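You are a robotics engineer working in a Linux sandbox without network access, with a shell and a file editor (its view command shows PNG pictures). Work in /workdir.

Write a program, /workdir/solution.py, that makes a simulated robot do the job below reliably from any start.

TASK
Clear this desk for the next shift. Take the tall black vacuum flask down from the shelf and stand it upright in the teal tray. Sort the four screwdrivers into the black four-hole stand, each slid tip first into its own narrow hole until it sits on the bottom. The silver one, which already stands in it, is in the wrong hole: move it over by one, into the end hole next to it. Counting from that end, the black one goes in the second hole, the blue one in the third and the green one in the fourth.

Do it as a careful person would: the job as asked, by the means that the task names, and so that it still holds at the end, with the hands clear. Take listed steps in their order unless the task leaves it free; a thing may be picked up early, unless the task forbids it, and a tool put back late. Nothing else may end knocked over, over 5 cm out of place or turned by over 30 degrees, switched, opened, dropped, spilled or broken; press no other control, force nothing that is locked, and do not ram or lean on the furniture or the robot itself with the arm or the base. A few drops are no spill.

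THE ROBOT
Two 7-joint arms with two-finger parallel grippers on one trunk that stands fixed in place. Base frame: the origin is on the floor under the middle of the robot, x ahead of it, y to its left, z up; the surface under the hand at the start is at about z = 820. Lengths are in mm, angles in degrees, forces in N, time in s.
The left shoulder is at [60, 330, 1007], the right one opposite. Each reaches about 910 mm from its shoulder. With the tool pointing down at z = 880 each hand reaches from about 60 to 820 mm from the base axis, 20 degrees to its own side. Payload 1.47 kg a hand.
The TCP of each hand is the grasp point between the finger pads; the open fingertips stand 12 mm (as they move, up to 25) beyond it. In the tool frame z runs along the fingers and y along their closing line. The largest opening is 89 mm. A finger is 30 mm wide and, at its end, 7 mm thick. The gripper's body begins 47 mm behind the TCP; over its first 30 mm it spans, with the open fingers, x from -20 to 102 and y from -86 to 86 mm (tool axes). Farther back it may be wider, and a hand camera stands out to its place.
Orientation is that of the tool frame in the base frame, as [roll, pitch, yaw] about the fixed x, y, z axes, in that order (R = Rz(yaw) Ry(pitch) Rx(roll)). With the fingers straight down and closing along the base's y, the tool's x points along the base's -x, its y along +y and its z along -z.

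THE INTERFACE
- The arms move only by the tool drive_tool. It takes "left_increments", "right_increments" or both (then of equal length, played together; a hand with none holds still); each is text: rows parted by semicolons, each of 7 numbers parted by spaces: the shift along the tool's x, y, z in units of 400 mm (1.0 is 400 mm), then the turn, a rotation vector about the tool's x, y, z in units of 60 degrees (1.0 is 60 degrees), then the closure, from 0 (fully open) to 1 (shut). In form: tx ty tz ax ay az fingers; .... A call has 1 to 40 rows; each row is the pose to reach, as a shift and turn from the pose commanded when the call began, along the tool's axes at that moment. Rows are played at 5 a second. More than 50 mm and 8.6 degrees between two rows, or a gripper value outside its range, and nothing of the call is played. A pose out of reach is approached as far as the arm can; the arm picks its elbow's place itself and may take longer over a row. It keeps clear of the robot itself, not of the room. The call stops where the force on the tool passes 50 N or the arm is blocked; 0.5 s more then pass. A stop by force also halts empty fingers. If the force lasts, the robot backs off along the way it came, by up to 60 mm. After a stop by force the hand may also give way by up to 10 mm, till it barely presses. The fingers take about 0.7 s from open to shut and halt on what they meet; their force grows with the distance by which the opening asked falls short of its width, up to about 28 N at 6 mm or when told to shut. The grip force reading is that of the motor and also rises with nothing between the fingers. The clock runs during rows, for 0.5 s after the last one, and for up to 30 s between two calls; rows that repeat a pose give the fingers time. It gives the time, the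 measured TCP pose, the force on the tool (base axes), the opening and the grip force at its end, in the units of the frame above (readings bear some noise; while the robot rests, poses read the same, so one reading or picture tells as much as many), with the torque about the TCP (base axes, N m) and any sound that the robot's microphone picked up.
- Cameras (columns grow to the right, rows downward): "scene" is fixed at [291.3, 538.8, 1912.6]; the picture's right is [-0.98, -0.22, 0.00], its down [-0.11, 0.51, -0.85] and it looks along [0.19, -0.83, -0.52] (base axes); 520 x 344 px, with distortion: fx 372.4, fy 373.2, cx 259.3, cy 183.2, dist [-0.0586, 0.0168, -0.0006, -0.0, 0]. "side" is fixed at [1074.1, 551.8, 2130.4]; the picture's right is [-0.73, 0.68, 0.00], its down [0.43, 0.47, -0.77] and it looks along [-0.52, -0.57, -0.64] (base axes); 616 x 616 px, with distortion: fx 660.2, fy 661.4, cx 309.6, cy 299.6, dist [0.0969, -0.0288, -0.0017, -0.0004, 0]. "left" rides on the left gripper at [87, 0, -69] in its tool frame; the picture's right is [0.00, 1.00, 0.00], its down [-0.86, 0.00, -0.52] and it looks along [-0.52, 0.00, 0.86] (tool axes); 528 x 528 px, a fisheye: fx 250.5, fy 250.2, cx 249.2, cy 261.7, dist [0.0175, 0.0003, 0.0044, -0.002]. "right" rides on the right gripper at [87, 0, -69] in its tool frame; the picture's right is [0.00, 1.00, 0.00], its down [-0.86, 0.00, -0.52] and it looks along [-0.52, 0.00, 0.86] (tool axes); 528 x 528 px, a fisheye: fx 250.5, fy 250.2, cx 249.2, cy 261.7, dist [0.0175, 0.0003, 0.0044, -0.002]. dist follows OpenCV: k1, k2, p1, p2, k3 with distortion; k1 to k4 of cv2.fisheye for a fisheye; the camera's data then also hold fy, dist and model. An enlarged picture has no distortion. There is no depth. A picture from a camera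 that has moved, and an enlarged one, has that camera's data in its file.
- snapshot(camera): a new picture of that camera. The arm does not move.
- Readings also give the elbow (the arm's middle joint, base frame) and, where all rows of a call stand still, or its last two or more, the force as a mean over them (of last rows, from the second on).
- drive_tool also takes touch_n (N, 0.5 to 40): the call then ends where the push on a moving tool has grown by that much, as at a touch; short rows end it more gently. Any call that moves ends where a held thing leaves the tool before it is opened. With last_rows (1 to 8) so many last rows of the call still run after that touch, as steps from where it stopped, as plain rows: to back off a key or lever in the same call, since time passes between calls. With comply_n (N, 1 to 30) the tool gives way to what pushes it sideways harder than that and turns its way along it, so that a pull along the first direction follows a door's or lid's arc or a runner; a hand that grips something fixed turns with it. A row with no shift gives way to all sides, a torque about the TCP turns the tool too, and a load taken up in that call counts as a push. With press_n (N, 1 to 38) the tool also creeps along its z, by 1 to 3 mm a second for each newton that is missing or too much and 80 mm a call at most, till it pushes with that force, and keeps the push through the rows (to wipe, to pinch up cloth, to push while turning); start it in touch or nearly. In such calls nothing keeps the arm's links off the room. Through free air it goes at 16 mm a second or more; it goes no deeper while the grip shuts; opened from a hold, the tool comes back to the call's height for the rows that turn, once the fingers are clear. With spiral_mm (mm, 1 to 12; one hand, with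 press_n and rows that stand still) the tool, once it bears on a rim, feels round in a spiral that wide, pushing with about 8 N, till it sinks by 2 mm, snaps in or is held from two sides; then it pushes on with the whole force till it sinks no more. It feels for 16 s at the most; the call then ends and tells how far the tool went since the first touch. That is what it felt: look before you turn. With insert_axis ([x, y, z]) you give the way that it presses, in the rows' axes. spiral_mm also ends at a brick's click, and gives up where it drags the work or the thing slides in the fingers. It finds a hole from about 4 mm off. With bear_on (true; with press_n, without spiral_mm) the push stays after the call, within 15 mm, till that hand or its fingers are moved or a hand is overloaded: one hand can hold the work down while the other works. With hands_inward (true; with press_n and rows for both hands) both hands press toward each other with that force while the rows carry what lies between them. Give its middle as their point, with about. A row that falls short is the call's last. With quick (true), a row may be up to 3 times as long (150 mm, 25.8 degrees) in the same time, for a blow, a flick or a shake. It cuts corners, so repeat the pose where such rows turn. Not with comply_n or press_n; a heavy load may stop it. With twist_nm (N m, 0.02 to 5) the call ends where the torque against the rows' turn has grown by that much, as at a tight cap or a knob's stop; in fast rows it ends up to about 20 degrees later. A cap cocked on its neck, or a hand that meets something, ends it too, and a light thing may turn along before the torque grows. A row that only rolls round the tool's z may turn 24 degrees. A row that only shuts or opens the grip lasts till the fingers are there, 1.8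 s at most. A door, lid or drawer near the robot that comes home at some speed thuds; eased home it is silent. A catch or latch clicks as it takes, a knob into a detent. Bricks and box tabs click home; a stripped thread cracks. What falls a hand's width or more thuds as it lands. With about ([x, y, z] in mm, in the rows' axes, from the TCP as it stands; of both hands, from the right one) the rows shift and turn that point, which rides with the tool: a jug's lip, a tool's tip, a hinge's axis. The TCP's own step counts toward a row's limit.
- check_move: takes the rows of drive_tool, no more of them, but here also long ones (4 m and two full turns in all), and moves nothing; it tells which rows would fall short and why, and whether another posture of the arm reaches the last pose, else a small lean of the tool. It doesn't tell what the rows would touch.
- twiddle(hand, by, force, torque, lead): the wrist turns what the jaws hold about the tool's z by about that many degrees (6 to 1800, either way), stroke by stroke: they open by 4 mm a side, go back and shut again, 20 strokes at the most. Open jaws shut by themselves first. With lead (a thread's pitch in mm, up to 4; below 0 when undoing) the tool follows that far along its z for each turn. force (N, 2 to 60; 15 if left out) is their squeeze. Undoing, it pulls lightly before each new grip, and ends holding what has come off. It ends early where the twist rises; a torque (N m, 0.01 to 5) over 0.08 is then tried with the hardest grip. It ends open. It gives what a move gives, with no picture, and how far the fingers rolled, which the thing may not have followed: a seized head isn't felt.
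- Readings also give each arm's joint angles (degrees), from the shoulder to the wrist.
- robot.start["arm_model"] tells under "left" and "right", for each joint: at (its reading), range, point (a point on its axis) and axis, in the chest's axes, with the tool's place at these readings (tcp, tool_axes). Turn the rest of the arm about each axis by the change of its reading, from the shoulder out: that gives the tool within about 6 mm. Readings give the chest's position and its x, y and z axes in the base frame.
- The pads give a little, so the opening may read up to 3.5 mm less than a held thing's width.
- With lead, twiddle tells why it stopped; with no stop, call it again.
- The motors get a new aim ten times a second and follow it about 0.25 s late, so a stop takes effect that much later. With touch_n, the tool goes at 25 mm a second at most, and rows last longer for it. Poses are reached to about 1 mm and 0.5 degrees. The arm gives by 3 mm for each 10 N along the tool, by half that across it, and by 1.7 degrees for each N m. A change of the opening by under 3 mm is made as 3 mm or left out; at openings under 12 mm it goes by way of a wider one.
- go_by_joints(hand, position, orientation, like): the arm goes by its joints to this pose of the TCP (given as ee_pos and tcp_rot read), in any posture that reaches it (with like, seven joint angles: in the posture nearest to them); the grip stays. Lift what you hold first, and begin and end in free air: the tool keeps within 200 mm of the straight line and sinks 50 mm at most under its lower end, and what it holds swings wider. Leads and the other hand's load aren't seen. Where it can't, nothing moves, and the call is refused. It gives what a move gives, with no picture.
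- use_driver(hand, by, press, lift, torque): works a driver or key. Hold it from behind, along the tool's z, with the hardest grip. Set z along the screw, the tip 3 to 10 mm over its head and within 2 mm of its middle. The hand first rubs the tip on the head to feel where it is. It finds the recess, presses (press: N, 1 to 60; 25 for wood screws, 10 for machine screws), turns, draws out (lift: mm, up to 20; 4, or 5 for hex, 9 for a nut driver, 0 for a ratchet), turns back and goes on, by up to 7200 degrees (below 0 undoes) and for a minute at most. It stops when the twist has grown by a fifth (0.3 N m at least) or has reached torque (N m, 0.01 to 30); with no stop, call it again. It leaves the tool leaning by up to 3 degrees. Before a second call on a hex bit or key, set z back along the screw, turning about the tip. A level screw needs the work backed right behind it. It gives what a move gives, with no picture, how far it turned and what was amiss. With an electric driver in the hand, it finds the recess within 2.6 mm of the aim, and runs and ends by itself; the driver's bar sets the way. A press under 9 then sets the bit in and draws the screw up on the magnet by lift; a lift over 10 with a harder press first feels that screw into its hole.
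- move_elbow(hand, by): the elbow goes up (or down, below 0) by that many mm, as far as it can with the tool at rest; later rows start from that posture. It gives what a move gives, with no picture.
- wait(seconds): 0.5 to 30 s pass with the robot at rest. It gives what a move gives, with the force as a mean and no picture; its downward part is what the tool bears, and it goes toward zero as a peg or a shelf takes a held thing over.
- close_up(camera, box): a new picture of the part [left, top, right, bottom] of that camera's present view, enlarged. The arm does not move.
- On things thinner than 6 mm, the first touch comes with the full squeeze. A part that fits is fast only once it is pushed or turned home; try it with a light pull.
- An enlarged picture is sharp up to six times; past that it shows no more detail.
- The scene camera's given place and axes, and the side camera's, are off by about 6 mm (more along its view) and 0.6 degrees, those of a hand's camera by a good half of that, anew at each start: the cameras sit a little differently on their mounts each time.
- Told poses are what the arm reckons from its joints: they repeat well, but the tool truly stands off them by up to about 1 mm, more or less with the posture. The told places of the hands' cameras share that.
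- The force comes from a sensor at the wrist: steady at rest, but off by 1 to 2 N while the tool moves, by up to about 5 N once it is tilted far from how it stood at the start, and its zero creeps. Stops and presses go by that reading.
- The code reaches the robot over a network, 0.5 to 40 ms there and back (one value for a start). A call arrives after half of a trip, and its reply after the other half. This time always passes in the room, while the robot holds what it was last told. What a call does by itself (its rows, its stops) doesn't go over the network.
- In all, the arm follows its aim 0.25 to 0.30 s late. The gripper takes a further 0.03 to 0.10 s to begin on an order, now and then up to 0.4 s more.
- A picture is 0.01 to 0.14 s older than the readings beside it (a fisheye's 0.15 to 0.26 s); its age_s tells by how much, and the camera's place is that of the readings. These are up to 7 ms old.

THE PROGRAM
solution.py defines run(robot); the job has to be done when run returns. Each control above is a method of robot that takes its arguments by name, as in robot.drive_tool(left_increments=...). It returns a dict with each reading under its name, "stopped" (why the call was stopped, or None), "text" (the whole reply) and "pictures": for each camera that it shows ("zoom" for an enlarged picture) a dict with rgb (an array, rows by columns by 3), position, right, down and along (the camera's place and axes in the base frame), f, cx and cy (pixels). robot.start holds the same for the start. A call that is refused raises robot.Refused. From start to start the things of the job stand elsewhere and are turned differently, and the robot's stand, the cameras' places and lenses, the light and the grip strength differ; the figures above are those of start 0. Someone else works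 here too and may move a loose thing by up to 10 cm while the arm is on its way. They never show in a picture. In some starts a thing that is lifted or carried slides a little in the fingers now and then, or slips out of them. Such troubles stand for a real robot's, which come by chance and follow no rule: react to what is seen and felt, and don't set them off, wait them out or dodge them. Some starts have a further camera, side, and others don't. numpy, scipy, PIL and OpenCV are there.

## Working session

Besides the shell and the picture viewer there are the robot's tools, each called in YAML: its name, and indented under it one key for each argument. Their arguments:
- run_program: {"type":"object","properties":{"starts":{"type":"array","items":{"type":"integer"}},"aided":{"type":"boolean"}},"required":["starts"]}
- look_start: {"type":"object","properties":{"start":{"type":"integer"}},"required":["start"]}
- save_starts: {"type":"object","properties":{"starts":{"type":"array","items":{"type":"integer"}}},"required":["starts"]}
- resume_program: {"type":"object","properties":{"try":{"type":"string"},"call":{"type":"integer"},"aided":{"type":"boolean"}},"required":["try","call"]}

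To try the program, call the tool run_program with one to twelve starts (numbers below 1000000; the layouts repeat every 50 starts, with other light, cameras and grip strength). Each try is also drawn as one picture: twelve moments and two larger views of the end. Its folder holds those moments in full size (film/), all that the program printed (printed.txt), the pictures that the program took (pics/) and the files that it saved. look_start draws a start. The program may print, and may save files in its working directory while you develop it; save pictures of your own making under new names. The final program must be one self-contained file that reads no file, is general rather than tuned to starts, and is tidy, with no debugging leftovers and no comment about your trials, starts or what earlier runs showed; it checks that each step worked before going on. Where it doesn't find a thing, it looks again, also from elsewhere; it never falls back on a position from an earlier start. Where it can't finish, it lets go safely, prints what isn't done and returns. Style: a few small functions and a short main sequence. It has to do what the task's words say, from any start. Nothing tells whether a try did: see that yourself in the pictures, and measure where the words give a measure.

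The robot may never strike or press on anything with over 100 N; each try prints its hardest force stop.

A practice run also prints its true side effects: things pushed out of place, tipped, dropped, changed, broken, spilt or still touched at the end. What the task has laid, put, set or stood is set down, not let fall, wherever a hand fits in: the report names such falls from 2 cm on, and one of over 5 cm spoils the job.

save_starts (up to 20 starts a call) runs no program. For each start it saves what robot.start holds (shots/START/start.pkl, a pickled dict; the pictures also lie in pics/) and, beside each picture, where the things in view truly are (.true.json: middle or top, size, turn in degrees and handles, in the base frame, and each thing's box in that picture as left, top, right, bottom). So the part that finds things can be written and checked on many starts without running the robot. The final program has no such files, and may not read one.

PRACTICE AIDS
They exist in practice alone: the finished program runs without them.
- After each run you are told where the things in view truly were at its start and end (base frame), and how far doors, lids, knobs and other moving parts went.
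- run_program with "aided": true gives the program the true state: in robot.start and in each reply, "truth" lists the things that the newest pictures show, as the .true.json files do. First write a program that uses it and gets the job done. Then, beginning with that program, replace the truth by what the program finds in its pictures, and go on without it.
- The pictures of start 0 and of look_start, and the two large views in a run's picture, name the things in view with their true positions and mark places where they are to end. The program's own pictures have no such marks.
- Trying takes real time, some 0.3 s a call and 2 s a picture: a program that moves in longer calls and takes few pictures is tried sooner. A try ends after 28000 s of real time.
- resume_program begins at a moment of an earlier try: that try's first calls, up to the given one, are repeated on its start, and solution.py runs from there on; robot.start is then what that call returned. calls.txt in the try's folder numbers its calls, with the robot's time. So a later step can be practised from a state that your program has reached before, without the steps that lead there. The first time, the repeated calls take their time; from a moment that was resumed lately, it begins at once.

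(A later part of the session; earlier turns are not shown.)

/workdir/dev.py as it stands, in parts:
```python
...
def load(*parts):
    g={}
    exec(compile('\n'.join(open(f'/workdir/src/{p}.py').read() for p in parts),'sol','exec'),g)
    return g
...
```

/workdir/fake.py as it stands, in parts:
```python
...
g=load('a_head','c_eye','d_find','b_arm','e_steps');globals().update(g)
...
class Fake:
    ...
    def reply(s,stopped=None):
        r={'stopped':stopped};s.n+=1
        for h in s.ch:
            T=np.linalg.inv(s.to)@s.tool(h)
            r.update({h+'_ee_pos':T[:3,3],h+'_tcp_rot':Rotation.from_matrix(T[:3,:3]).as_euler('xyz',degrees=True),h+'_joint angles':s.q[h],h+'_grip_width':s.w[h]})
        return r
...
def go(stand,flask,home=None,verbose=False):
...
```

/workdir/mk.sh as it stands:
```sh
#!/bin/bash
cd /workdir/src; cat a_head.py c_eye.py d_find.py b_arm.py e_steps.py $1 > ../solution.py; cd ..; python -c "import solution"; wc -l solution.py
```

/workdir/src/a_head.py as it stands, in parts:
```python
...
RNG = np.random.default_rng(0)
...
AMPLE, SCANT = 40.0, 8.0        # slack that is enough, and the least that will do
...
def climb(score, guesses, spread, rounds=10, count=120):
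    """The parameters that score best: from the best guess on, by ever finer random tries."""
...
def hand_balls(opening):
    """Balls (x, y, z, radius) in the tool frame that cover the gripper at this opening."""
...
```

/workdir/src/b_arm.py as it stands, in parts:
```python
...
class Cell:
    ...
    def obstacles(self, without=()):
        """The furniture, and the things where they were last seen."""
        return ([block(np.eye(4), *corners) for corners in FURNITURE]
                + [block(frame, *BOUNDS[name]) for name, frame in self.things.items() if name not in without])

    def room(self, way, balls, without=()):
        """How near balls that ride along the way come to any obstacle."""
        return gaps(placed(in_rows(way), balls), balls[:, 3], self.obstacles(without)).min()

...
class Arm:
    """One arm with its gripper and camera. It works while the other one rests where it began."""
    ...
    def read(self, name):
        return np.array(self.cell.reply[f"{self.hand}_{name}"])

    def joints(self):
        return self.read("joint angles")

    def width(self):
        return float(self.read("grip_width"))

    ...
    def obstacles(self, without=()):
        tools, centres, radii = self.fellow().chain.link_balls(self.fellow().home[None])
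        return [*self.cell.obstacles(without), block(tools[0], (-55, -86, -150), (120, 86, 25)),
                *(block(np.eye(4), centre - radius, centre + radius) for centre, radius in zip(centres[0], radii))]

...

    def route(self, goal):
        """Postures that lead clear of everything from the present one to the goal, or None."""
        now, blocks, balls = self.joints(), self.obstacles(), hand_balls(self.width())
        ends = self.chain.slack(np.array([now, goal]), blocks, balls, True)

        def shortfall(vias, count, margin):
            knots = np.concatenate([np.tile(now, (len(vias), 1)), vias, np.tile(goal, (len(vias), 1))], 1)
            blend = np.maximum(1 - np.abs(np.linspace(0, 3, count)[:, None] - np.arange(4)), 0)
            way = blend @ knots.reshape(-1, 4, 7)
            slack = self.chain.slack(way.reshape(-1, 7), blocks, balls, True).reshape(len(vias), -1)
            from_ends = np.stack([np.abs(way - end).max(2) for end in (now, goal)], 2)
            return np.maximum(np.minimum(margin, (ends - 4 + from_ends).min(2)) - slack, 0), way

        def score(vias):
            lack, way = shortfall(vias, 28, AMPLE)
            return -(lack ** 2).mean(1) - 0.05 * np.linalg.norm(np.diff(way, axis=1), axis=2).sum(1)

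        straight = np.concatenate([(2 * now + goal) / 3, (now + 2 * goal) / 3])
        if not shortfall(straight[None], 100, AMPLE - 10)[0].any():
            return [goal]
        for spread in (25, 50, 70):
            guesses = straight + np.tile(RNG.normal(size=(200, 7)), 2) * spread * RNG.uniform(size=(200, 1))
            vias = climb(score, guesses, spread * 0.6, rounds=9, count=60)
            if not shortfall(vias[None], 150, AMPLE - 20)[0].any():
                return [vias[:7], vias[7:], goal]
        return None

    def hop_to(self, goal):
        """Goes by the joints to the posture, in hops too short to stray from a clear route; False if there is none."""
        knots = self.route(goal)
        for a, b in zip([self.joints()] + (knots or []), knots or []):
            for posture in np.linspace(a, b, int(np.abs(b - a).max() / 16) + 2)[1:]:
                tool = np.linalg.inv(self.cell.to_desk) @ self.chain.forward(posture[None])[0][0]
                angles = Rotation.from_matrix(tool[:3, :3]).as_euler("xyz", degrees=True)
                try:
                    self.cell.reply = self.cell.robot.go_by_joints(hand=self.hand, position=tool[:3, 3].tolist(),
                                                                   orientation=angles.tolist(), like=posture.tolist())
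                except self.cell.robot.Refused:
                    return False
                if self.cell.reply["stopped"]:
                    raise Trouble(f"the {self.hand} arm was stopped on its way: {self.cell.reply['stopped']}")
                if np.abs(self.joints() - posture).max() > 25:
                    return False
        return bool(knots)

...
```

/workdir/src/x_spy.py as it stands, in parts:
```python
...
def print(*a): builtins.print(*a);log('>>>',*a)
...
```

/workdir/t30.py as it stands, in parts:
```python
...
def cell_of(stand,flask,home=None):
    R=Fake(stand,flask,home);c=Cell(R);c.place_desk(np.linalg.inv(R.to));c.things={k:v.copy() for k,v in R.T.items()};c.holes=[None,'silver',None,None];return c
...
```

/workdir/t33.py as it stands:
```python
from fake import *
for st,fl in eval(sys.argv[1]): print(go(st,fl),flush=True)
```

```bash
cd /workdir && cat > t36.py <<'E'
from t30 import *
import builtins
_route=Arm.route;OUT=[]
def route(self,goal):
    r=_route(self,goal)
    if r is None:
        OUT.append((CASE,self.hand,self.joints(),goal,dict(self.cell.things),self.width()))
        if sum(o[0]==CASE for o in OUT)>=6: raise KeyboardInterrupt
    return r
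Arm.route=route
for CASE in eval(sys.argv[1]): go(*CASE)
pickle.dump(OUT,open(f'v/stuck{sys.argv[2]}.pkl','wb'));builtins.print(len(OUT))
E
python t36.py "[((-610,-245,-45),(198,-251,-77),11),((-610,-295,-45),(200,-370,-89),11),((-610,-245,-45),(207,-280,93),42),((-510,-145,45),(208,-242,89),3)]" 1 & python t36.py "[((-560,-345,-45),(200,-325,81),11),((-510,-295,-45),(205,-426,-107),11),((-610,-245,0),(191,-353,91),35)]" 2; wait
cat > t37.py <<'E'
from t30 import *
CASES=sum((pickle.load(open(f'v/stuck{i}.pkl','rb')) for i in (1,2)),[])
def arm_of(case):
    (st,fl,h),hand,now,goal,things,w=case;c=cell_of(st,fl,h);c.things=things;a=[a for a in c.arms if a.hand==hand][0]
    c.reply=dict(c.reply);c.reply[hand+'_joint angles']=now;c.reply[hand+'_grip_width']=w;return a,goal
def route2(self,goal):
        now, blocks, balls = self.joints(), self.obstacles(), hand_balls(self.width())
        ends = self.chain.slack(np.array([now, goal]), blocks, balls, True)
        def lack(ways, margin):
            slack = self.chain.slack(ways.reshape(-1, 7), blocks, balls, True).reshape(len(ways), -1)
            from_ends = np.stack([np.abs(ways - end).max(2) for end in (now, goal)], 2)
            return np.maximum(np.minimum(margin, (ends - 4 + from_ends).min(2)) - slack, 0)
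        def way_of(vias,count):
            knots = np.concatenate([np.tile(now, (len(vias), 1)), vias, np.tile(goal, (len(vias), 1))], 1)
            return np.maximum(1 - np.abs(np.linspace(0, 3, count)[:, None] - np.arange(4)), 0) @ knots.reshape(-1, 4, 7)
        def score(vias):
            way=way_of(vias,28)
            return -(lack(way,AMPLE) ** 2).mean(1) - 0.05 * np.linalg.norm(np.diff(way, axis=1), axis=2).sum(1)
        def exits(end,spread):
            tries=end+g['RNG'].normal(size=(300,7))*spread
            return tries[np.argsort((lack(np.linspace(end,tries,8,axis=1),2*AMPLE)**2).mean(1))[:15]]
        best=[]
        for spread in (25, 50, 70):
            guesses=np.array([np.r_[a,b] for a,b in itertools.product(exits(now,spread),exits(goal,spread))])
            vias = climb(score, guesses, spread * 0.6, rounds=9, count=60)
            L=lack(way_of(vias[None],150),AMPLE-20)[0]
            if not L.any(): return f'ok{spread}'
            best.append((round(L.max()),int(L.argmax())))
        return best
if __name__=='__main__':
  for case in CASES[int(sys.argv[1])::2]:
    a,goal=arm_of(case);t=time.process_time();r=route2(a,goal);t=time.process_time()-t
    h1=a.route(a.home) is not None;now=a.joints();a.cell.reply[a.hand+'_joint angles']=a.home;h2=a.route(goal) is not None
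    print(case[0][0],now.round(),goal.round(),r,round(t,1),'via home',h1,h2,flush=True)
E
python t37.py 0 > o1.txt & python t37.py 1 > o2.txt; wait; cat o1.txt o2.txt | tr -s ' ' | cut -c1-200
```

```text
14
11
(-610, -245, -45) [ -6. -37. -43. 173. -150. 55. 141.] [ 23. -42. 8. 158. 135. -65. -77.] [(2, 9), (1, 4), (5, 9)] 5.4 via home False True
(-610, -245, -45) [ -6. -37. -43. 173. -150. 55. 141.] [ 107. -101. -16. 163. -61. 154. 122.] [(6, 9), (8, 3), (11, 4)] 5.6 via home False True
(-610, -245, -45) [ -6. -37. -43. 173. -150. 55. 141.] [-78. 100. 164. 164. -61. 150. 119.] ok50 3.8 via home False True
(-610, -295, -45) [ -4. -49. -66. 171. -165. 52. 127.] [ 15. -55. 6. 162. 137. -65. -91.] [(2, 4), (8, 2), (6, 4)] 5.7 via home False True
(-610, -295, -45) [ -4. -49. -66. 171. -165. 52. 127.] [ -24. -61. 17. 157. 161. -49. -130.] [(7, 9), (8, 3), (11, 3)] 5.7 via home False True
(-610, -295, -45) [ -4. -49. -66. 171. -165. 52. 127.] [ 115. -108. -4. 163. -48. 166. 127.] [(6, 4), (10, 3), (8, 4)] 5.9 via home False True
(-610, -245, -45) [-130. -61. 53. 167. 122. 50. -97.] [ 24. -42. 8. 158. 135. -66. -77.] [(0, 15), (8, 11), (22, 4)] 5.8 via home True True
(-560, -345, -45) [ 93. -89. 0. 141. -108. 112. 48.] [-111. -67. 26. 122. 95. 56. -54.] ok25 2.0 via home True True
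(-560, -345, -45) [-130. 35. 11. 156. -56. -91. -13.] [ 158. 55. -148. 155. 160. -59. -103.] [(2, 31), (31, 5), (27, 5)] 5.7 via home False True
(-560, -345, -45) [-130. 35. 11. 156. -56. -91. -13.] [-108. -99. 15. 160. -139. -79. 150.] ok25 1.9 via home False True
(-510, -295, -45) [-137. -52. 14. 170. 74. 90. -121.] [ -14. -105. 11. 163. -11. 94. 36.] [(8, 3), (10, 3), (11, 1)] 5.7 via home False True
(-510, -295, -45) [-137. -52. 14. 170. 74. 90. -121.] [ 5. 106. 164. 152. 32. 147. -91.] [(5, 63), (11, 3), (5, 59)] 5.7 via home False True
(-610, -245, 0) [ 65. 69. -32. 98. 72. -69. -5.] [ 97. 10. -48. 114. -47. 33. 79.] ok50 3.8 via home False True
(-610, -245, -45) [ -6. -37. -43. 173. -150. 55. 141.] [ -3. -46. 22. 155. 148. -55. -96.] [(2, 8), (4, 4), (8, 4)] 5.3 via home False True
(-610, -245, -45) [ -6. -37. -43. 173. -150. 55. 141.] [ 66. 97. -161. 161. -124. -85. 132.] [(13, 8), (5, 3), (11, 3)] 5.5 via home False True
(-610, -245, -45) [ -6. -37. -43. 173. -150. 55. 141.] [-115. -98. 18. 162. -123. -86. 131.] [(11, 8), (2, 4), (9, 4)] 5.7 via home False True
(-610, -295, -45) [ -4. -49. -66. 171. -165. 52. 127.] [-120. -88. 12. 165. -127. -81. 118.] [(5, 4), (5, 9), (10, 3)] 5.8 via home False True
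(-610, -295, -45) [ -4. -49. -66. 171. -165. 52. 127.] [ 48. -57. -9. 165. 126. -83. -71.] [(3, 19), (6, 4), (5, 4)] 5.7 via home False True
(-610, -295, -45) [ -4. -49. -66. 171. -165. 52. 127.] [ 55. 90. -168. 166. -125. -85. 114.] [(5, 15), (12, 2), (10, 2)] 5.9 via home False True
(-610, -245, -45) [-126. -87. 101. 101. -2. 84. 101.] [ 2. -45. 20. 155. 145. -57. -92.] ok25 2.1 via home True True
(-560, -345, -45) [-130. 35. 11. 156. -56. -91. -13.] [ 2. -46. 23. 157. 148. -67. -80.] ok25 2.1 via home False True
(-560, -345, -45) [-130. 35. 11. 156. -56. -91. -13.] [ 74. -86. -8. 165. -48. 132. 120.] [(11, 52), (5, 12), (22, 57)] 5.8 via home False True
(-560, -345, -45) [-130. 35. 11. 156. -56. -91. -13.] [ 47. -42. -3. 161. 136. -85. -53.] [(2, 9), (36, 5), (33, 5)] 5.7 via home False True
(-510, -295, -45) [-137. -52. 14. 170. 74. 90. -121.] [ 12. -60. 10. 150. 154. -78. -107.] [(9, 4), (2, 14), (10, 2)] 5.8 via home False True
(-610, -245, 0) [ 65. 69. -32. 98. 72. -69. -5.] [120. 19. -74. 116. -28. 26. 67.] ok25 2.0 via home False True
```

```bash
cd /workdir && cat > t38.py <<'E'
from t37 import *
def route3(self,goal,slope,ex,cos):
        now, blocks, balls = self.joints(), self.obstacles(), hand_balls(self.width())
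        ends = self.chain.slack(np.array([now, goal]), blocks, balls, True)
        def lack(ways, margin):
            slack = self.chain.slack(ways.reshape(-1, 7), blocks, balls, True).reshape(len(ways), -1)
            from_ends = np.stack([np.abs(ways - end).max(2) for end in (now, goal)], 2)
            return np.maximum(np.minimum(margin, (ends - 4 + slope*from_ends).min(2)) - slack, 0)
        def way_of(vias,count):
            knots = np.concatenate([np.tile(now, (len(vias), 1)), vias, np.tile(goal, (len(vias), 1))], 1)
            s=1.5-1.5*np.cos(np.linspace(0,np.pi,count)) if cos else np.linspace(0, 3, count)
            return np.maximum(1 - np.abs(s[:, None] - np.arange(4)), 0) @ knots.reshape(-1, 4, 7)
        def score(vias):
            way=way_of(vias,36 if cos else 28)
            return -(lack(way,AMPLE) ** 2).mean(1) - 0.05 * np.linalg.norm(np.diff(way, axis=1), axis=2).sum(1)
        def exits(end,spread):
            tries=end+g['RNG'].normal(size=(300,7))*spread
            return tries[np.argsort((lack(np.linspace(end,tries,12,axis=1),2*AMPLE)**2).mean(1))[:15]]
        straight = np.concatenate([(2 * now + goal) / 3, (now + 2 * goal) / 3])
        for spread in (25, 50, 70):
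            guesses = straight + np.tile(RNG.normal(size=(200, 7)), 2) * spread * RNG.uniform(size=(200, 1))
            if ex: guesses=np.vstack([guesses,[np.r_[a,b] for a,b in itertools.product(exits(now,spread/ex),exits(goal,spread/ex))]])
            vias = climb(score, guesses, spread * 0.6, rounds=9, count=60)
            L=lack(way_of(vias[None],200),AMPLE-20)[0]
            if not L.any(): return str(spread//25+(spread==70))
        return '.'
for V in eval(sys.argv[1]):
    t=time.process_time();r=''.join(route3(*arm_of(c),*V) for c in CASES);print(V,r,len(r)-r.count('.'),round(time.process_time()-t),flush=True)
E
python t38.py "[(1,0,0),(.4,0,0),(.4,0,1),(.4,2,1)]" > o1.txt & python t38.py "[(1,0,1),(1,1,1),(.4,1,1),(.2,1,1)]" > o2.txt; wait; cat o1.txt o2.txt
```

```text
Still running in the background as job /tmp/bash_jobs.1000/92e6db09a36e (pid 9156).
```

```bash
cd /workdir && cat o1.txt o2.txt
```

```text
(1, 0, 0) ............313...3..3.3. 6 115
(0.4, 0, 0) 2.1...113...123...13...11 12 94
(0.4, 0, 1) 111..1.1....11.2..22...12 12 93
(0.4, 2, 1) 311....12...111.12123.111 16 132
(1, 0, 1) ............312...1..2.23 7 139
(1, 1, 1) 2............111..1...... 5 188
(0.4, 1, 1) .11.33.1..3.21111112.3.21 17 139
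(0.2, 1, 1) .11322111.1.11132.22.2.11 19 131
```

```bash
cd /workdir && cat > t39.py <<'E'
from t37 import *
def way_out(arm,posture,top,sp):
    blocks, balls = arm.obstacles(), hand_balls(arm.width());way=[posture]
    while len(way)<8 and arm.chain.slack(way[-1][None],blocks,balls,True)<top:
        tries=way[-1]+RNG.normal(size=(300,7))*sp
        S=arm.chain.slack(np.vstack([tries,(tries+way[-1])/2]),blocks,balls,True).reshape(2,-1).sum(0)
        way.append(tries[S.argmax()])
    return way
def route4(a,goal,top,sp):
    out,into=way_out(a,a.joints(),top,sp),way_out(a,goal,top,sp);blocks, balls = a.obstacles(), hand_balls(a.width())
    a.cell.reply[a.hand+'_joint angles']=out[-1];r=a.route(into[-1])
    dip=[a.chain.slack(np.vstack([np.linspace(p,q,8) for p,q in zip(w,w[1:]+w[-1:])]),blocks,balls,True) for w in (out,into)]
    return ('+' if r else '.')+f'{len(out)-1}{len(into)-1}:{dip[0][0]:.0f}/{dip[0].min():.0f}/{dip[0][-1]:.0f}'
for V in eval(sys.argv[1]):
    t=time.process_time();r=' '.join(route4(*arm_of(c),*V) for c in CASES);print(V,r,r.count('+'),round(time.process_time()-t),flush=True)
E
python t39.py "[(40,4),(60,4)]" > o1.txt & python t39.py "[(40,7),(60,7)]" > o2.txt; wait; cat o1.txt o2.txt
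```

```text
(40, 4) +30:10/6/44 +30:10/10/43 +31:10/6/44 +23:10/1/41 +32:10/8/48 +32:10/10/46 +31:10/6/46 +52:10/10/53 +71:10/10/31 +32:10/10/42 +42:10/9/45 +73:10/10/40 +30:1/1/50 +10:19/19/71 +01:50/50/50 +61:4/4/42 +72:4/4/39 +71:4/4/41 +42:4/4/40 +62:4/4/41 +22:1/1/56 +21:1/1/46 +22:1/1/58 +11:10/10/44 +10:10/10/52 25 38
(60, 4) +42:10/3/62 +71:10/8/57 +73:10/6/52 +56:10/3/61 +74:10/10/51 +73:10/9/51 +72:10/10/40 +74:10/10/40 +73:10/10/54 +73:10/10/41 +74:10/10/56 +75:10/10/30 +41:1/1/64 +11:19/19/69 +12:50/50/75 +72:4/4/39 +74:4/4/38 +73:4/4/42 +74:4/4/35 +73:4/4/37 +33:1/1/63 +33:1/1/65 +35:1/1/65 +21:10/10/61 +20:10/10/68 25 41
(40, 7) +20:10/5/47 +20:10/-1/43 +21:10/4/41 +22:10/9/60 +22:10/5/46 +32:10/6/48 +21:10/5/40 +21:10/8/41 +21:10/-1/42 +31:10/10/45 +32:10/8/49 +32:10/6/51 +20:1/-3/56 +10:19/19/73 +01:50/50/50 +71:4/4/37 +52:4/4/43 .31:4/4/42 +32:4/4/40 +41:4/4/41 +11:1/1/46 +11:1/1/50 +12:1/1/47 +11:10/10/54 +10:10/10/52 24 36
(60, 7) +31:10/-1/71 +31:10/4/71 +32:10/7/62 +43:10/4/94 +43:10/3/65 +22:10/4/65 +71:10/9/46 +52:10/7/61 +52:10/9/61 +52:10/9/71 +53:10/6/60 +53:10/2/76 +31:1/1/67 +11:19/19/85 +11:50/50/82 +71:4/4/39 +74:4/4/42 +72:4/4/52 +63:4/4/67 +72:4/4/34 +22:1/1/71 +22:1/1/67 +23:1/1/78 +21:10/10/62 +20:10/10/69 25 31
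```

```bash
cd /workdir && python - <<'E'
p='src/b_arm.py';s=open(p).read()
old=s[s.index('    def route(self, goal):'):s.index('                tool = np.linalg.inv(self.cell.to_desk) @ self.chain.forward')]
new='''    def slack(self, postures):
        """How much room the arm with its empty hand has in each of the postures (..., 7)."""
        slack = self.chain.slack(postures.reshape(-1, 7), self.obstacles(), hand_balls(self.width()), True)
        return slack.reshape(postures.shape[:-1])

    def way_out(self, posture, most):
        """Postures that lead from that one, by so many small steps at the most, to where there is ample room."""
        way = [posture]
        while len(way) <= most and self.slack(way[-1]) < AMPLE:
            steps = np.linspace(way[-1], way[-1] + RNG.normal(size=(300, 7)) * 4, 5)[1:]
            slack = self.slack(steps)
            way.append(steps[-1, np.argmax(slack[-1] + 2 * slack.min(0))])
        return way

    def vias(self, start, goal):
        """The postures to go by so as to keep clear of everything between those two; None if none are found."""
        ends = self.slack(np.array([start, goal]))

        def shortfall(vias, count, margin):
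            knots = np.concatenate([np.tile(start, (len(vias), 1)), vias, np.tile(goal, (len(vias), 1))], 1)
            blend = np.maximum(1 - np.abs(np.linspace(0, 3, count)[:, None] - np.arange(4)), 0)
            way = blend @ knots.reshape(-1, 4, 7)
            from_ends = np.stack([np.abs(way - end).max(2) for end in (start, goal)], 2)
            return np.maximum(np.minimum(margin, (ends - 4 + from_ends).min(2)) - self.slack(way), 0), way

        def score(vias):
            lack, way = shortfall(vias, 28, AMPLE)
            return -(lack ** 2).mean(1) - 0.05 * np.linalg.norm(np.diff(way, axis=1), axis=2).sum(1)

        straight = np.concatenate([(2 * start + goal) / 3, (start + 2 * goal) / 3])
        if not shortfall(straight[None], 100, AMPLE - 10)[0].any():
            return []
        for spread in (25, 50, 70):
            guesses = straight + np.tile(RNG.normal(size=(200, 7)), 2) * spread * RNG.uniform(size=(200, 1))
            vias = climb(score, guesses, spread * 0.6, rounds=9, count=60)
            if not shortfall(vias[None], 150, AMPLE - 20)[0].any():
                return [vias[:7], vias[7:]]
        return None

    def route(self, goal):
        """Postures that lead clear of everything from the present one to the goal; empty if none are found."""
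        for most in (0, 7):
            out, into = self.way_out(self.joints(), most), self.way_out(goal, most)
            vias = self.vias(out[-1], into[-1])
            if vias is not None:
                return [*out, *vias, *into[::-1]]
        return []

    def hop_to(self, goal):
        """Goes by the joints to the posture, in hops too short to stray from a clear route; False if there is none."""
        knots = self.route(goal)
        for a, b in zip(knots, knots[1:]):
            for posture in np.linspace(a, b, int(np.abs(b - a).max() / 16) + 2)[1:]:
'''
s=s.replace(old,new);open(p,'w').write(s)
E
cat > t40.py <<'E'
from t37 import *
for c in CASES[int(sys.argv[1])::2]:
    a,goal=arm_of(c);w=a.route(goal)
    S=a.slack(np.vstack([np.linspace(p,q,20) for p,q in zip(w,w[1:])])) if w else np.zeros(1)
    print(f'{len(w)}:{S[0]:.0f}/{S.min():.0f}/{S[-1]:.0f}',end=' ',flush=True)
E
python t40.py 0 > o1.txt & python t40.py 1 > o2.txt; wait; cat o1.txt o2.txt; echo
python t33.py "[((-610,-245,-45),(198,-251,-77)),((-610,-295,-45),(200,-370,-89))]" > o1.txt & python t33.py "[((-560,-345,-45),(200,-325,81)),((-610,-245,-45),(207,-280,93))]" > o2.txt; wait; cat o1.txt o2.txt
```

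```text
5:10/10/43 12:10/10/26 9:10/10/18 12:10/10/27 12:10/10/23 10:10/10/13 4:1/1/43 4:50/27/27 10:4/4/24 4:4/4/24 8:1/1/17 8:1/1/17 6:10/10/88 5:10/10/49 13:10/10/16 13:10/10/13 12:10/10/24 13:10/10/20 14:10/10/10 4:19/19/47 12:4/4/24 10:4/4/21 13:4/4/16 4:1/1/17 6:10/10/40 
(-610, -245, -45) (198, -251, -77) n=245 cpu=29 llllllllllllllllll L:flask L:silver L:black L:blue L:green DONE
(-610, -295, -45) (200, -370, -89) n=242 cpu=33 llllllllllllllllll L:flask L:silver L:black L:blue L:green DONE
(-560, -345, -45) (200, -325, 81) n=262 cpu=41 llllllllllllllllll L:flask L:silver L:black L:blue L:green DONE
(-610, -245, -45) (207, -280, 93) n=253 cpu=40 llllllllllllllllll L:flask L:silver L:black L:blue L:green DONE
```

```bash
cd /workdir && ./mk.sh x_spy.py && rm -rf src_v6 && cp -r src src_v6
```

```text
1288 solution.py
```

run_program:
  starts: [92,142,145,195,85,78,96,53]
  aided: true

```text
start 92: the program ran to its end; ended at 413 s after 273 calls; force stops 0; side effects: none; picture: runs/034_start92/film.png
truly, at the start (base frame, mm): vacuum flask middle [585.0, 569.0, 1416.0], turned 138.0 degrees; job tray middle [276.0, 771.0, 836.0], turned -45.0 degrees; screwdriver middle [400.0, 622.0, 890.0], turned -45.0 degrees; desk stand hole one top [378.0, 640.0, 828.0], turned -45.0 degrees; screwdriver middle [444.0, 473.0, 826.0], turned -45.0 degrees; desk stand hole two top [400.0, 619.0, 828.0], turned -45.0 degrees; screwdriver middle [480.0, 437.0, 826.0], turned -45.0 degrees; desk stand hole three top [421.0, 598.0, 828.0], turned -45.0 degrees; screwdriver middle [515.0, 402.0, 826.0], turned -45.0 degrees; desk stand hole four top [442.0, 576.0, 828.0], turned -45.0 degrees; hot air wand cord middle [304.0, 743.0, 1198.0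]; soldering iron cord middle [246.0, 828.0, 1330.0]; wide rework station iron switch middle [270.0, 815.0, 1340.0], turned to -12.0 degrees (shut -12.0, open 12.0); wide rework station iron heat dial middle [292.0, 784.0, 1374.0], turned to 0.0 degrees (shut 0.0, open 240.0); shelf power supply voltage dial middle [344.0, 645.0, 1374.0], turned to 120.0 degrees (shut 0.0, open 240.0); wide rework station middle [327.0, 885.0, 1366.0], turned -45.0 degrees
truly, at the end (base frame, mm): vacuum flask middle [246.0, 787.0, 934.0], turned 157.0 degrees; job tray middle [276.0, 771.0, 836.0], turned -45.0 degrees; screwdriver middle [375.0, 639.0, 890.0], turned -48.0 degrees; desk stand hole one top [378.0, 640.0, 828.0], turned -45.0 degrees; screwdriver middle [399.0, 618.0, 890.0], turned -139.0 degrees; desk stand hole two top [400.0, 619.0, 828.0], turned -45.0 degrees; screwdriver middle [420.0, 600.0, 890.0], turned -140.0 degrees; desk stand hole three top [421.0, 598.0, 828.0], turned -45.0 degrees; screwdriver middle [443.0, 578.0, 890.0], turned 160.0 degrees; desk stand hole four top [442.0, 576.0, 828.0], turned -45.0 degrees; screwdriver stand middle [410.0, 608.0, 857.0], turned -45.0 degrees; hot air wand cord middle [304.0, 743.0, 1198.0]; shelf power supply voltage dial middle [344.0, 645.0, 1374.0], turned to 120.0 degrees (shut 0.0, open 240.0)
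truly, parts that move: wide rework station iron switch turns from -12 (shut) to 12 (open) degrees: -12 at the start, -12 to -12 on the way, -12 at the end; wide rework station iron heat dial turns from 0 (shut) to 240 (open) degrees: 0 at the start, 0 to 0 on the way, 0 at the end; shelf power supply voltage dial turns from 0 (shut) to 240 (open) degrees: 120 at the start, 120 to 120 on the way, 120 at the end; light bar wall switch turns from -12 (shut) to 12 (open) degrees: 12 at the start, 12 to 12 on the way, 12 at the end; tool top drawer slides from 0 (shut) to 380 (open) mm: 0 at the start, 0 to 0 on the way, 0 at the end; shelf power supply output button slides from 0 (shut) to 3 (open) mm: -0 at the start, -0 to -0 on the way, -0 at the end; shelf power supply power switch turns from -12 (shut) to 12 (open) degrees: 12 at the start, 12 to 12 on the way, 12 at the end; stereo microscope focus knob turns from 0 (shut) to 240 (open) degrees: 0 at the start, 0 to 0 on the way, 0 at the end
Done: the flask stands in the tray and the screwdrivers are sorted.

start 142: the program ran to its end; ended at 576 s after 403 calls; force stops 0; side effects: none; picture: runs/034_start142/film.png
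truly, at the start (base frame, mm): vacuum flask middle [585.0, 569.0, 1416.0], turned 138.0 degrees; job tray middle [276.0, 771.0, 836.0], turned -45.0 degrees; screwdriver middle [400.0, 622.0, 890.0], turned -45.0 degrees; desk stand hole one top [378.0, 640.0, 828.0], turned -45.0 degrees; screwdriver middle [444.0, 473.0, 826.0], turned -45.0 degrees; desk stand hole two top [400.0, 619.0, 828.0], turned -45.0 degrees; screwdriver middle [480.0, 437.0, 826.0], turned -45.0 degrees; desk stand hole three top [421.0, 598.0, 828.0], turned -45.0 degrees; screwdriver middle [515.0, 402.0, 826.0], turned -45.0 degrees; desk stand hole four top [442.0, 576.0, 828.0], turned -45.0 degrees; hot air wand cord middle [304.0, 743.0, 1198.0]; soldering iron cord middle [246.0, 828.0, 1330.0]; wide rework station iron switch middle [270.0, 815.0, 1340.0], turned to -12.0 degrees (shut -12.0, open 12.0); wide rework station hot air switch middle [224.0, 861.0, 1340.0], turned to -12.0 degrees (shut -12.0, open 12.0); shelf power supply power switch middle [339.0, 659.0, 1335.0], turned to 12.0 degrees (shut -12.0, open 12.0); wide rework station iron heat dial middle [292.0, 784.0, 1374.0], turned to 0.0 degrees (shut 0.0, open 240.0)
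truly, at the end (base frame, mm): vacuum flask middle [247.0, 781.0, 934.0], turned 157.0 degrees; job tray middle [276.0, 771.0, 836.0], turned -45.0 degrees; screwdriver middle [377.0, 641.0, 890.0], turned -47.0 degrees; desk stand hole one top [378.0, 640.0, 828.0], turned -45.0 degrees; screwdriver middle [399.0, 621.0, 890.0], turned -140.0 degrees; desk stand hole two top [400.0, 619.0, 828.0], turned -45.0 degrees; screwdriver middle [420.0, 600.0, 890.0], turned -139.0 degrees; desk stand hole three top [421.0, 598.0, 828.0], turned -45.0 degrees; screwdriver middle [441.0, 577.0, 890.0], turned 160.0 degrees; desk stand hole four top [442.0, 576.0, 828.0], turned -45.0 degrees; screwdriver stand middle [410.0, 608.0, 857.0], turned -45.0 degrees; hot air wand cord middle [304.0, 743.0, 1198.0]; shelf power supply power switch middle [339.0, 659.0, 1335.0], turned to 12.0 degrees (shut -12.0, open 12.0); shelf power supply voltage dial middle [344.0, 645.0, 1374.0], turned to 120.0 degrees (shut 0.0, open 240.0)
truly, parts that move: wide rework station iron switch turns from -12 (shut) to 12 (open) degrees: -12 at the start, -12 to -12 on the way, -12 at the end; wide rework station hot air switch turns from -12 (shut) to 12 (open) degrees: -12 at the start, -12 to -12 on the way, -12 at the end; shelf power supply power switch turns from -12 (shut) to 12 (open) degrees: 12 at the start, 12 to 12 on the way, 12 at the end; wide rework station iron heat dial turns from 0 (shut) to 240 (open) degrees: 0 at the start, 0 to 0 on the way, 0 at the end; shelf power supply voltage dial turns from 0 (shut) to 240 (open) degrees: 120 at the start, 120 to 120 on the way, 120 at the end; light bar wall switch turns from -12 (shut) to 12 (open) degrees: 12 at the start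, 12 to 12 on the way, 12 at the end; stereo microscope focus knob turns from 0 (shut) to 240 (open) degrees: 0 at the start, 0 to 0 on the way, 0 at the end; stereo microscope ring light switch turns from -12 (shut) to 12 (open) degrees: -12 at the start, -12 to -12 on the way, -12 at the end
Trouble: the black screwdriver is not where it was.
Trouble: the black screwdriver is not where it was.
Done: the flask stands in the tray and the screwdrivers are sorted.

start 145: the program ran to its end; ended at 323 s after 203 calls; force stops 0; side effects: none; picture: runs/034_start145/film.png
truly, at the start (base frame, mm): vacuum flask middle [843.0, 275.0, 1416.0], turned -87.0 degrees; job tray middle [790.0, 600.0, 836.0], turned -90.0 degrees; screwdriver middle [772.0, 407.0, 890.0], turned -90.0 degrees; desk stand hole one top [770.0, 435.0, 828.0], turned -90.0 degrees; screwdriver middle [698.0, 270.0, 826.0], turned -90.0 degrees; desk stand hole two top [770.0, 405.0, 828.0], turned -90.0 degrees; screwdriver middle [698.0, 220.0, 826.0], turned -90.0 degrees; desk stand hole three top [770.0, 375.0, 828.0], turned -90.0 degrees; screwdriver middle [698.0, 170.0, 826.0], turned -90.0 degrees; desk stand hole four top [770.0, 345.0, 828.0], turned -90.0 degrees
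truly, at the end (base frame, mm): vacuum flask middle [789.0, 579.0, 934.0], turned -83.0 degrees; job tray middle [790.0, 600.0, 836.0], turned -90.0 degrees; screwdriver middle [772.0, 437.0, 890.0], turned -92.0 degrees; desk stand hole one top [770.0, 435.0, 828.0], turned -90.0 degrees; screwdriver middle [770.0, 403.0, 890.0], turned 165.0 degrees; desk stand hole two top [770.0, 405.0, 828.0], turned -90.0 degrees; screwdriver middle [772.0, 377.0, 890.0], turned 165.0 degrees; desk stand hole three top [770.0, 375.0, 828.0], turned -90.0 degrees; screwdriver middle [770.0, 345.0, 890.0], turned 105.0 degrees; desk stand hole four top [770.0, 345.0, 828.0], turned -90.0 degrees; screwdriver stand middle [770.0, 390.0, 857.0], turned -90.0 degrees; hot air wand cord middle [790.0, 560.0, 1198.0]; shelf power supply power switch middle [756.0, 476.0, 1335.0], turned to 12.0 degrees (shut -12.0, open 12.0); shelf power supply output button middle [757.0, 408.0, 1378.0], slid to -0.0 (shut 0.0, open 3.0); shelf power supply voltage dial middle [750.0, 463.0, 1374.0], turned to 120.0 degrees (shut 0.0, open 240.0)
truly, parts that move: shelf power supply output button slides from 0 (shut) to 3 (open) mm: -0 at the start, -0 to -0 on the way, -0 at the end; shelf power supply power switch turns from -12 (shut) to 12 (open) degrees: 12 at the start, 12 to 12 on the way, 12 at the end; shelf power supply voltage dial turns from 0 (shut) to 240 (open) degrees: 120 at the start, 120 to 120 on the way, 120 at the end; light bar wall switch turns from -12 (shut) to 12 (open) degrees: 12 at the start, 12 to 12 on the way, 12 at the end; wide rework station iron heat dial turns from 0 (shut) to 240 (open) degrees: 0 at the start, 0 to 0 on the way, 0 at the end; stereo microscope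 ring light switch turns from -12 (shut) to 12 (open) degrees: -12 at the start, -12 to -12 on the way, -12 at the end; wide rework station iron switch turns from -12 (shut) to 12 (open) degrees: -12 at the start, -12 to -12 on the way, -12 at the end
Done: the flask stands in the tray and the screwdrivers are sorted.

start 195: the program ran to its end; ended at 308 s after 193 calls; force stops 0; side effects: none; picture: runs/034_start195/film.png
truly, at the start (base frame, mm): vacuum flask middle [843.0, 275.0, 1416.0], turned -87.0 degrees; job tray middle [790.0, 600.0, 836.0], turned -90.0 degrees; screwdriver middle [772.0, 407.0, 890.0], turned -90.0 degrees; desk stand hole one top [770.0, 435.0, 828.0], turned -90.0 degrees; screwdriver middle [698.0, 270.0, 826.0], turned -90.0 degrees; desk stand hole two top [770.0, 405.0, 828.0], turned -90.0 degrees; screwdriver middle [698.0, 220.0, 826.0], turned -90.0 degrees; desk stand hole three top [770.0, 375.0, 828.0], turned -90.0 degrees; screwdriver middle [698.0, 170.0, 826.0], turned -90.0 degrees; desk stand hole four top [770.0, 345.0, 828.0], turned -90.0 degrees
truly, at the end (base frame, mm): vacuum flask middle [784.0, 581.0, 934.0], turned -83.0 degrees; job tray middle [790.0, 600.0, 836.0], turned -90.0 degrees; screwdriver middle [772.0, 437.0, 890.0], turned -91.0 degrees; desk stand hole one top [770.0, 435.0, 828.0], turned -90.0 degrees; screwdriver middle [769.0, 407.0, 890.0], turned 165.0 degrees; desk stand hole two top [770.0, 405.0, 828.0], turned -90.0 degrees; screwdriver middle [770.0, 373.0, 890.0], turned 133.0 degrees; desk stand hole three top [770.0, 375.0, 828.0], turned -90.0 degrees; screwdriver middle [769.0, 347.0, 890.0], turned 105.0 degrees; desk stand hole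 four top [770.0, 345.0, 828.0], turned -90.0 degrees; screwdriver stand middle [770.0, 390.0, 857.0], turned -90.0 degrees; hot air wand cord middle [790.0, 560.0, 1198.0]; shelf power supply power switch middle [756.0, 476.0, 1335.0], turned to 12.0 degrees (shut -12.0, open 12.0); shelf power supply output button middle [757.0, 408.0, 1378.0], slid to -0.0 (shut 0.0, open 3.0); shelf power supply voltage dial middle [750.0, 463.0, 1374.0], turned to 120.0 degrees (shut 0.0, open 240.0)
truly, parts that move: shelf power supply output button slides from 0 (shut) to 3 (open) mm: -0 at the start, -0 to -0 on the way, -0 at the end; shelf power supply power switch turns from -12 (shut) to 12 (open) degrees: 12 at the start, 12 to 12 on the way, 12 at the end; shelf power supply voltage dial turns from 0 (shut) to 240 (open) degrees: 120 at the start, 120 to 120 on the way, 120 at the end; wide rework station iron switch turns from -12 (shut) to 12 (open) degrees: -12 at the start, -12 to -12 on the way, -12 at the end; wide rework station iron heat dial turns from 0 (shut) to 240 (open) degrees: 0 at the start, 0 to 0 on the way, 0 at the end; stereo microscope ring light switch turns from -12 (shut) to 12 (open) degrees: -12 at the start, -12 to -12 on the way, -12 at the end; stereo microscope focus knob turns from 0 (shut) to 240 (open) degrees: 0 at the start, 0 to 0 on the way, 0 at the end; light bar wall switch turns from -12 (shut) to 12 (open) degrees: 12 at the start, 12 to 12 on the way, 12 at the end
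Done: the flask stands in the tray and the screwdrivers are sorted.

start 85: the program ran to its end; ended at 566 s after 355 calls; force stops 0; side effects: none; picture: runs/034_start85/film.png
truly, at the start (base frame, mm): vacuum flask middle [801.0, -85.0, 1416.0], turned 91.0 degrees; job tray middle [740.0, 350.0, 836.0], turned -90.0 degrees; screwdriver middle [722.0, 157.0, 890.0], turned -90.0 degrees; desk stand hole one top [720.0, 185.0, 828.0], turned -90.0 degrees; screwdriver middle [648.0, 20.0, 826.0], turned -90.0 degrees; desk stand hole two top [720.0, 155.0, 828.0], turned -90.0 degrees; screwdriver middle [648.0, -30.0, 826.0], turned -90.0 degrees; desk stand hole three top [720.0, 125.0, 828.0], turned -90.0 degrees; screwdriver middle [648.0, -80.0, 826.0], turned -90.0 degrees; desk stand hole four top [720.0, 95.0, 828.0], turned -90.0 degrees; shelf power supply power switch middle [706.0, 226.0, 1335.0], turned to 12.0 degrees (shut -12.0, open 12.0); hot air wand cord middle [740.0, 310.0, 1198.0]; shelf power supply voltage dial middle [700.0, 213.0, 1374.0], turned to 120.0 degrees (shut 0.0, open 240.0); shelf power supply output button middle [707.0, 158.0, 1378.0], slid to -0.0 (shut 0.0, open 3.0)
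truly, at the end (base frame, mm): vacuum flask middle [729.0, 379.0, 934.0], turned 110.0 degrees; job tray middle [740.0, 350.0, 836.0], turned -90.0 degrees; screwdriver middle [723.0, 183.0, 890.0], turned -90.0 degrees; desk stand hole one top [721.0, 185.0, 828.0], turned -89.0 degrees; screwdriver middle [723.0, 157.0, 890.0], turned 177.0 degrees; desk stand hole two top [722.0, 155.0, 828.0], turned -89.0 degrees; screwdriver middle [724.0, 123.0, 890.0], turned 167.0 degrees; desk stand hole three top [722.0, 125.0, 828.0], turned -89.0 degrees; screwdriver middle [725.0, 94.0, 890.0], turned 89.0 degrees; desk stand hole four top [723.0, 95.0, 828.0], turned -89.0 degrees; screwdriver stand middle [722.0, 140.0, 857.0], turned -89.0 degrees; hot air wand cord middle [741.0, 310.0, 1198.0]; shelf power supply power switch middle [706.0, 226.0, 1335.0], turned to 12.0 degrees (shut -12.0, open 12.0); shelf power supply voltage dial middle [700.0, 213.0, 1374.0], turned to 120.0 degrees (shut 0.0, open 240.0); shelf power supply output button middle [707.0, 158.0, 1378.0], slid to -0.0 (shut 0.0, open 3.0)
truly, parts that move: shelf power supply power switch turns from -12 (shut) to 12 (open) degrees: 12 at the start, 12 to 12 on the way, 12 at the end; shelf power supply voltage dial turns from 0 (shut) to 240 (open) degrees: 120 at the start, 120 to 120 on the way, 120 at the end; shelf power supply output button slides from 0 (shut) to 3 (open) mm: -0 at the start, -0 to -0 on the way, -0 at the end; light bar wall switch turns from -12 (shut) to 12 (open) degrees: 12 at the start, 12 to 12 on the way, 12 at the end
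Done: the flask stands in the tray and the screwdrivers are sorted.

start 78: the program ran to its end; ended at 549 s after 355 calls; force stops 0; side effects: none; picture: runs/034_start78/film.png
truly, at the start (base frame, mm): vacuum flask middle [816.0, -209.0, 1416.0], turned 69.0 degrees; job tray middle [740.0, 350.0, 836.0], turned -90.0 degrees; screwdriver middle [722.0, 157.0, 890.0], turned -90.0 degrees; desk stand hole one top [720.0, 185.0, 828.0], turned -90.0 degrees; screwdriver middle [648.0, 20.0, 826.0], turned -90.0 degrees; desk stand hole two top [720.0, 155.0, 828.0], turned -90.0 degrees; screwdriver middle [648.0, -30.0, 826.0], turned -90.0 degrees; desk stand hole three top [720.0, 125.0, 828.0], turned -90.0 degrees; screwdriver middle [648.0, -80.0, 826.0], turned -90.0 degrees; desk stand hole four top [720.0, 95.0, 828.0], turned -90.0 degrees; shelf power supply power switch middle [706.0, 226.0, 1335.0], turned to 12.0 degrees (shut -12.0, open 12.0); hot air wand cord middle [740.0, 310.0, 1198.0]; shelf power supply voltage dial middle [700.0, 213.0, 1374.0], turned to 120.0 degrees (shut 0.0, open 240.0); shelf power supply output button middle [707.0, 158.0, 1378.0], slid to -0.0 (shut 0.0, open 3.0)
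truly, at the end (base frame, mm): vacuum flask middle [699.0, 375.0, 934.0], turned 107.0 degrees; job tray middle [740.0, 350.0, 836.0], turned -90.0 degrees; screwdriver middle [719.0, 181.0, 890.0], turned -102.0 degrees; desk stand hole one top [718.0, 179.0, 828.0], turned -89.0 degrees; screwdriver middle [720.0, 147.0, 890.0], turned -167.0 degrees; desk stand hole two top [718.0, 149.0, 828.0], turned -89.0 degrees; screwdriver middle [718.0, 120.0, 890.0], turned 176.0 degrees; desk stand hole three top [719.0, 119.0, 828.0], turned -89.0 degrees; screwdriver middle [719.0, 91.0, 890.0], turned 117.0 degrees; desk stand hole four top [719.0, 89.0, 828.0], turned -89.0 degrees; screwdriver stand middle [719.0, 134.0, 857.0], turned -89.0 degrees; hot air wand cord middle [741.0, 310.0, 1198.0]; shelf power supply power switch middle [706.0, 226.0, 1335.0], turned to 12.0 degrees (shut -12.0, open 12.0); shelf power supply voltage dial middle [700.0, 213.0, 1374.0], turned to 120.0 degrees (shut 0.0, open 240.0); shelf power supply output button middle [707.0, 158.0, 1378.0], slid to -0.0 (shut 0.0, open 3.0)
truly, parts that move: shelf power supply power switch turns from -12 (shut) to 12 (open) degrees: 12 at the start, 12 to 12 on the way, 12 at the end; shelf power supply voltage dial turns from 0 (shut) to 240 (open) degrees: 120 at the start, 120 to 120 on the way, 120 at the end; shelf power supply output button slides from 0 (shut) to 3 (open) mm: -0 at the start, -0 to -0 on the way, -0 at the end; light bar wall switch turns from -12 (shut) to 12 (open) degrees: 12 at the start, 12 to 12 on the way, 12 at the end; tool top drawer slides from 0 (shut) to 380 (open) mm: 0 at the start, 0 to 0 on the way, 0 at the end; stereo microscope focus knob turns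 from 0 (shut) to 240 (open) degrees: 0 at the start, 0 to 0 on the way, 0 at the end; stereo microscope ring light switch turns from -12 (shut) to 12 (open) degrees: -12 at the start, -12 to -12 on the way, -12 at the end; wide rework station iron heat dial turns from 0 (shut) to 240 (open) degrees: 0 at the start, 0 to 0 on the way, 0 at the end
Done: the flask stands in the tray and the screwdrivers are sorted.

start 96: the program ran to its end; ended at 329 s after 201 calls; force stops 0; side effects: none; picture: runs/034_start96/film.png
truly, at the start (base frame, mm): vacuum flask middle [712.0, -87.0, 1416.0], turned -63.0 degrees; job tray middle [640.0, 250.0, 836.0], turned -90.0 degrees; screwdriver middle [622.0, 57.0, 890.0], turned -90.0 degrees; desk stand hole one top [620.0, 85.0, 828.0], turned -90.0 degrees; screwdriver middle [548.0, -80.0, 826.0], turned -90.0 degrees; desk stand hole two top [620.0, 55.0, 828.0], turned -90.0 degrees; screwdriver middle [548.0, -130.0, 826.0], turned -90.0 degrees; desk stand hole three top [620.0, 25.0, 828.0], turned -90.0 degrees; screwdriver middle [548.0, -180.0, 826.0], turned -90.0 degrees; desk stand hole four top [620.0, -5.0, 828.0], turned -90.0 degrees; hot air wand cord middle [640.0, 210.0, 1198.0]; soldering iron cord middle [659.0, 311.0, 1330.0]; wide rework station hot air switch middle [667.0, 350.0, 1340.0], turned to -12.0 degrees (shut -12.0, open 12.0); wide rework station iron switch middle [667.0, 286.0, 1340.0], turned to -12.0 degrees (shut -12.0, open 12.0); shelf power supply power switch middle [606.0, 126.0, 1335.0], turned to 12.0 degrees (shut -12.0, open 12.0); wide rework station air flow dial middle [661.0, 318.0, 1374.0], turned to 120.0 degrees (shut 0.0, open 240.0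)
truly, at the end (base frame, mm): vacuum flask middle [633.0, 224.0, 934.0], turned -68.0 degrees; job tray middle [640.0, 250.0, 836.0], turned -90.0 degrees; screwdriver middle [615.0, 93.0, 889.0], turned -87.0 degrees; desk stand hole one top [613.0, 92.0, 828.0], turned -88.0 degrees; screwdriver middle [613.0, 63.0, 889.0], turned -118.0 degrees; desk stand hole two top [614.0, 62.0, 828.0], turned -88.0 degrees; screwdriver middle [616.0, 34.0, 890.0], turned -179.0 degrees; desk stand hole three top [615.0, 32.0, 828.0], turned -88.0 degrees; screwdriver middle [614.0, 3.0, 890.0], turned 128.0 degrees; desk stand hole four top [616.0, 2.0, 828.0], turned -88.0 degrees; screwdriver stand middle [615.0, 47.0, 857.0], turned -88.0 degrees; hot air wand cord middle [641.0, 210.0, 1198.0]; soldering iron cord middle [659.0, 311.0, 1330.0]; wide rework station hot air switch middle [667.0, 350.0, 1340.0], turned to -12.0 degrees (shut -12.0, open 12.0); wide rework station iron switch middle [667.0, 286.0, 1340.0], turned to -12.0 degrees (shut -12.0, open 12.0); shelf power supply power switch middle [606.0, 126.0, 1335.0], turned to 12.0 degrees (shut -12.0, open 12.0)
truly, parts that move: wide rework station hot air switch turns from -12 (shut) to 12 (open) degrees: -12 at the start, -12 to -12 on the way, -12 at the end; wide rework station iron switch turns from -12 (shut) to 12 (open) degrees: -12 at the start, -12 to -12 on the way, -12 at the end; shelf power supply power switch turns from -12 (shut) to 12 (open) degrees: 12 at the start, 12 to 12 on the way, 12 at the end; wide rework station air flow dial turns from 0 (shut) to 240 (open) degrees: 120 at the start, 120 to 120 on the way, 120 at the end; shelf power supply output button slides from 0 (shut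) to 3 (open) mm: -0 at the start, -0 to -0 on the way, -0 at the end; shelf power supply voltage dial turns from 0 (shut) to 240 (open) degrees: 120 at the start, 120 to 120 on the way, 120 at the end; wide rework station iron heat dial turns from 0 (shut) to 240 (open) degrees: 0 at the start, 0 to 0 on the way, 0 at the end; stereo microscope ring light switch turns from -12 (shut) to 12 (open) degrees: -12 at the start, -12 to -12 on the way, -12 at the end
Trouble: the right hand lost what it held.
Trouble: the right hand lost what it held.
Done: the flask stands in the tray and the screwdrivers are sorted.

start 53: the program ran to its end; ended at 392 s after 260 calls; force stops 0; side effects: none; picture: runs/034_start53/film.png
truly, at the start (base frame, mm): vacuum flask middle [456.0, -560.0, 1416.0], turned 44.0 degrees; job tray middle [629.0, -276.0, 836.0], turned -135.0 degrees; screwdriver middle [480.0, -400.0, 890.0], turned -135.0 degrees; desk stand hole one top [499.0, -378.0, 828.0], turned -135.0 degrees; screwdriver middle [331.0, -444.0, 826.0], turned -135.0 degrees; desk stand hole two top [477.0, -400.0, 828.0], turned -135.0 degrees; screwdriver middle [296.0, -480.0, 826.0], turned -135.0 degrees; desk stand hole three top [456.0, -421.0, 828.0], turned -135.0 degrees; screwdriver middle [260.0, -515.0, 826.0], turned -135.0 degrees; desk stand hole four top [435.0, -442.0, 828.0], turned -135.0 degrees; light bar wall switch middle [257.0, -809.0, 1067.0], turned to 12.0 degrees (shut -12.0, open 12.0); shelf power supply output button middle [470.0, -388.0, 1378.0], slid to -0.0 (shut 0.0, open 3.0)
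truly, at the end (base frame, mm): vacuum flask middle [630.0, -248.0, 934.0], turned 65.0 degrees; job tray middle [629.0, -276.0, 836.0], turned -135.0 degrees; screwdriver middle [496.0, -378.0, 890.0], turned -139.0 degrees; desk stand hole one top [499.0, -379.0, 828.0], turned -135.0 degrees; screwdriver middle [476.0, -401.0, 890.0], turned 140.0 degrees; desk stand hole two top [477.0, -400.0, 828.0], turned -135.0 degrees; screwdriver middle [459.0, -421.0, 890.0], turned 129.0 degrees; desk stand hole three top [456.0, -421.0, 828.0], turned -135.0 degrees; screwdriver middle [435.0, -445.0, 890.0], turned 54.0 degrees; desk stand hole four top [435.0, -442.0, 828.0], turned -135.0 degrees; screwdriver stand middle [467.0, -410.0, 857.0], turned -135.0 degrees; hot air wand cord middle [601.0, -304.0, 1198.0]; shelf power supply power switch middle [517.0, -339.0, 1335.0], turned to 12.0 degrees (shut -12.0, open 12.0); shelf power supply output button middle [470.0, -388.0, 1378.0], slid to -0.0 (shut 0.0, open 3.0); shelf power supply voltage dial middle [504.0, -344.0, 1374.0], turned to 120.0 degrees (shut 0.0, open 240.0)
truly, parts that move: light bar wall switch turns from -12 (shut) to 12 (open) degrees: 12 at the start, 12 to 12 on the way, 12 at the end; shelf power supply output button slides from 0 (shut) to 3 (open) mm: -0 at the start, -0 to -0 on the way, -0 at the end; shelf power supply power switch turns from -12 (shut) to 12 (open) degrees: 12 at the start, 12 to 12 on the way, 12 at the end; shelf power supply voltage dial turns from 0 (shut) to 240 (open) degrees: 120 at the start, 120 to 120 on the way, 120 at the end; wide rework station iron heat dial turns from 0 (shut) to 240 (open) degrees: 0 at the start, 0 to 0 on the way, 0 at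 the end; stereo microscope focus knob turns from 0 (shut) to 240 (open) degrees: 0 at the start, 0 to 0 on the way, 0 at the end; stereo microscope ring light switch turns from -12 (shut) to 12 (open) degrees: -12 at the start, -12 to -12 on the way, -12 at the end; wide rework station iron switch turns from -12 (shut) to 12 (open) degrees: -12 at the start, -12 to -12 on the way, -12 at the end
Done: the flask stands in the tray and the screwdrivers are sorted.
```

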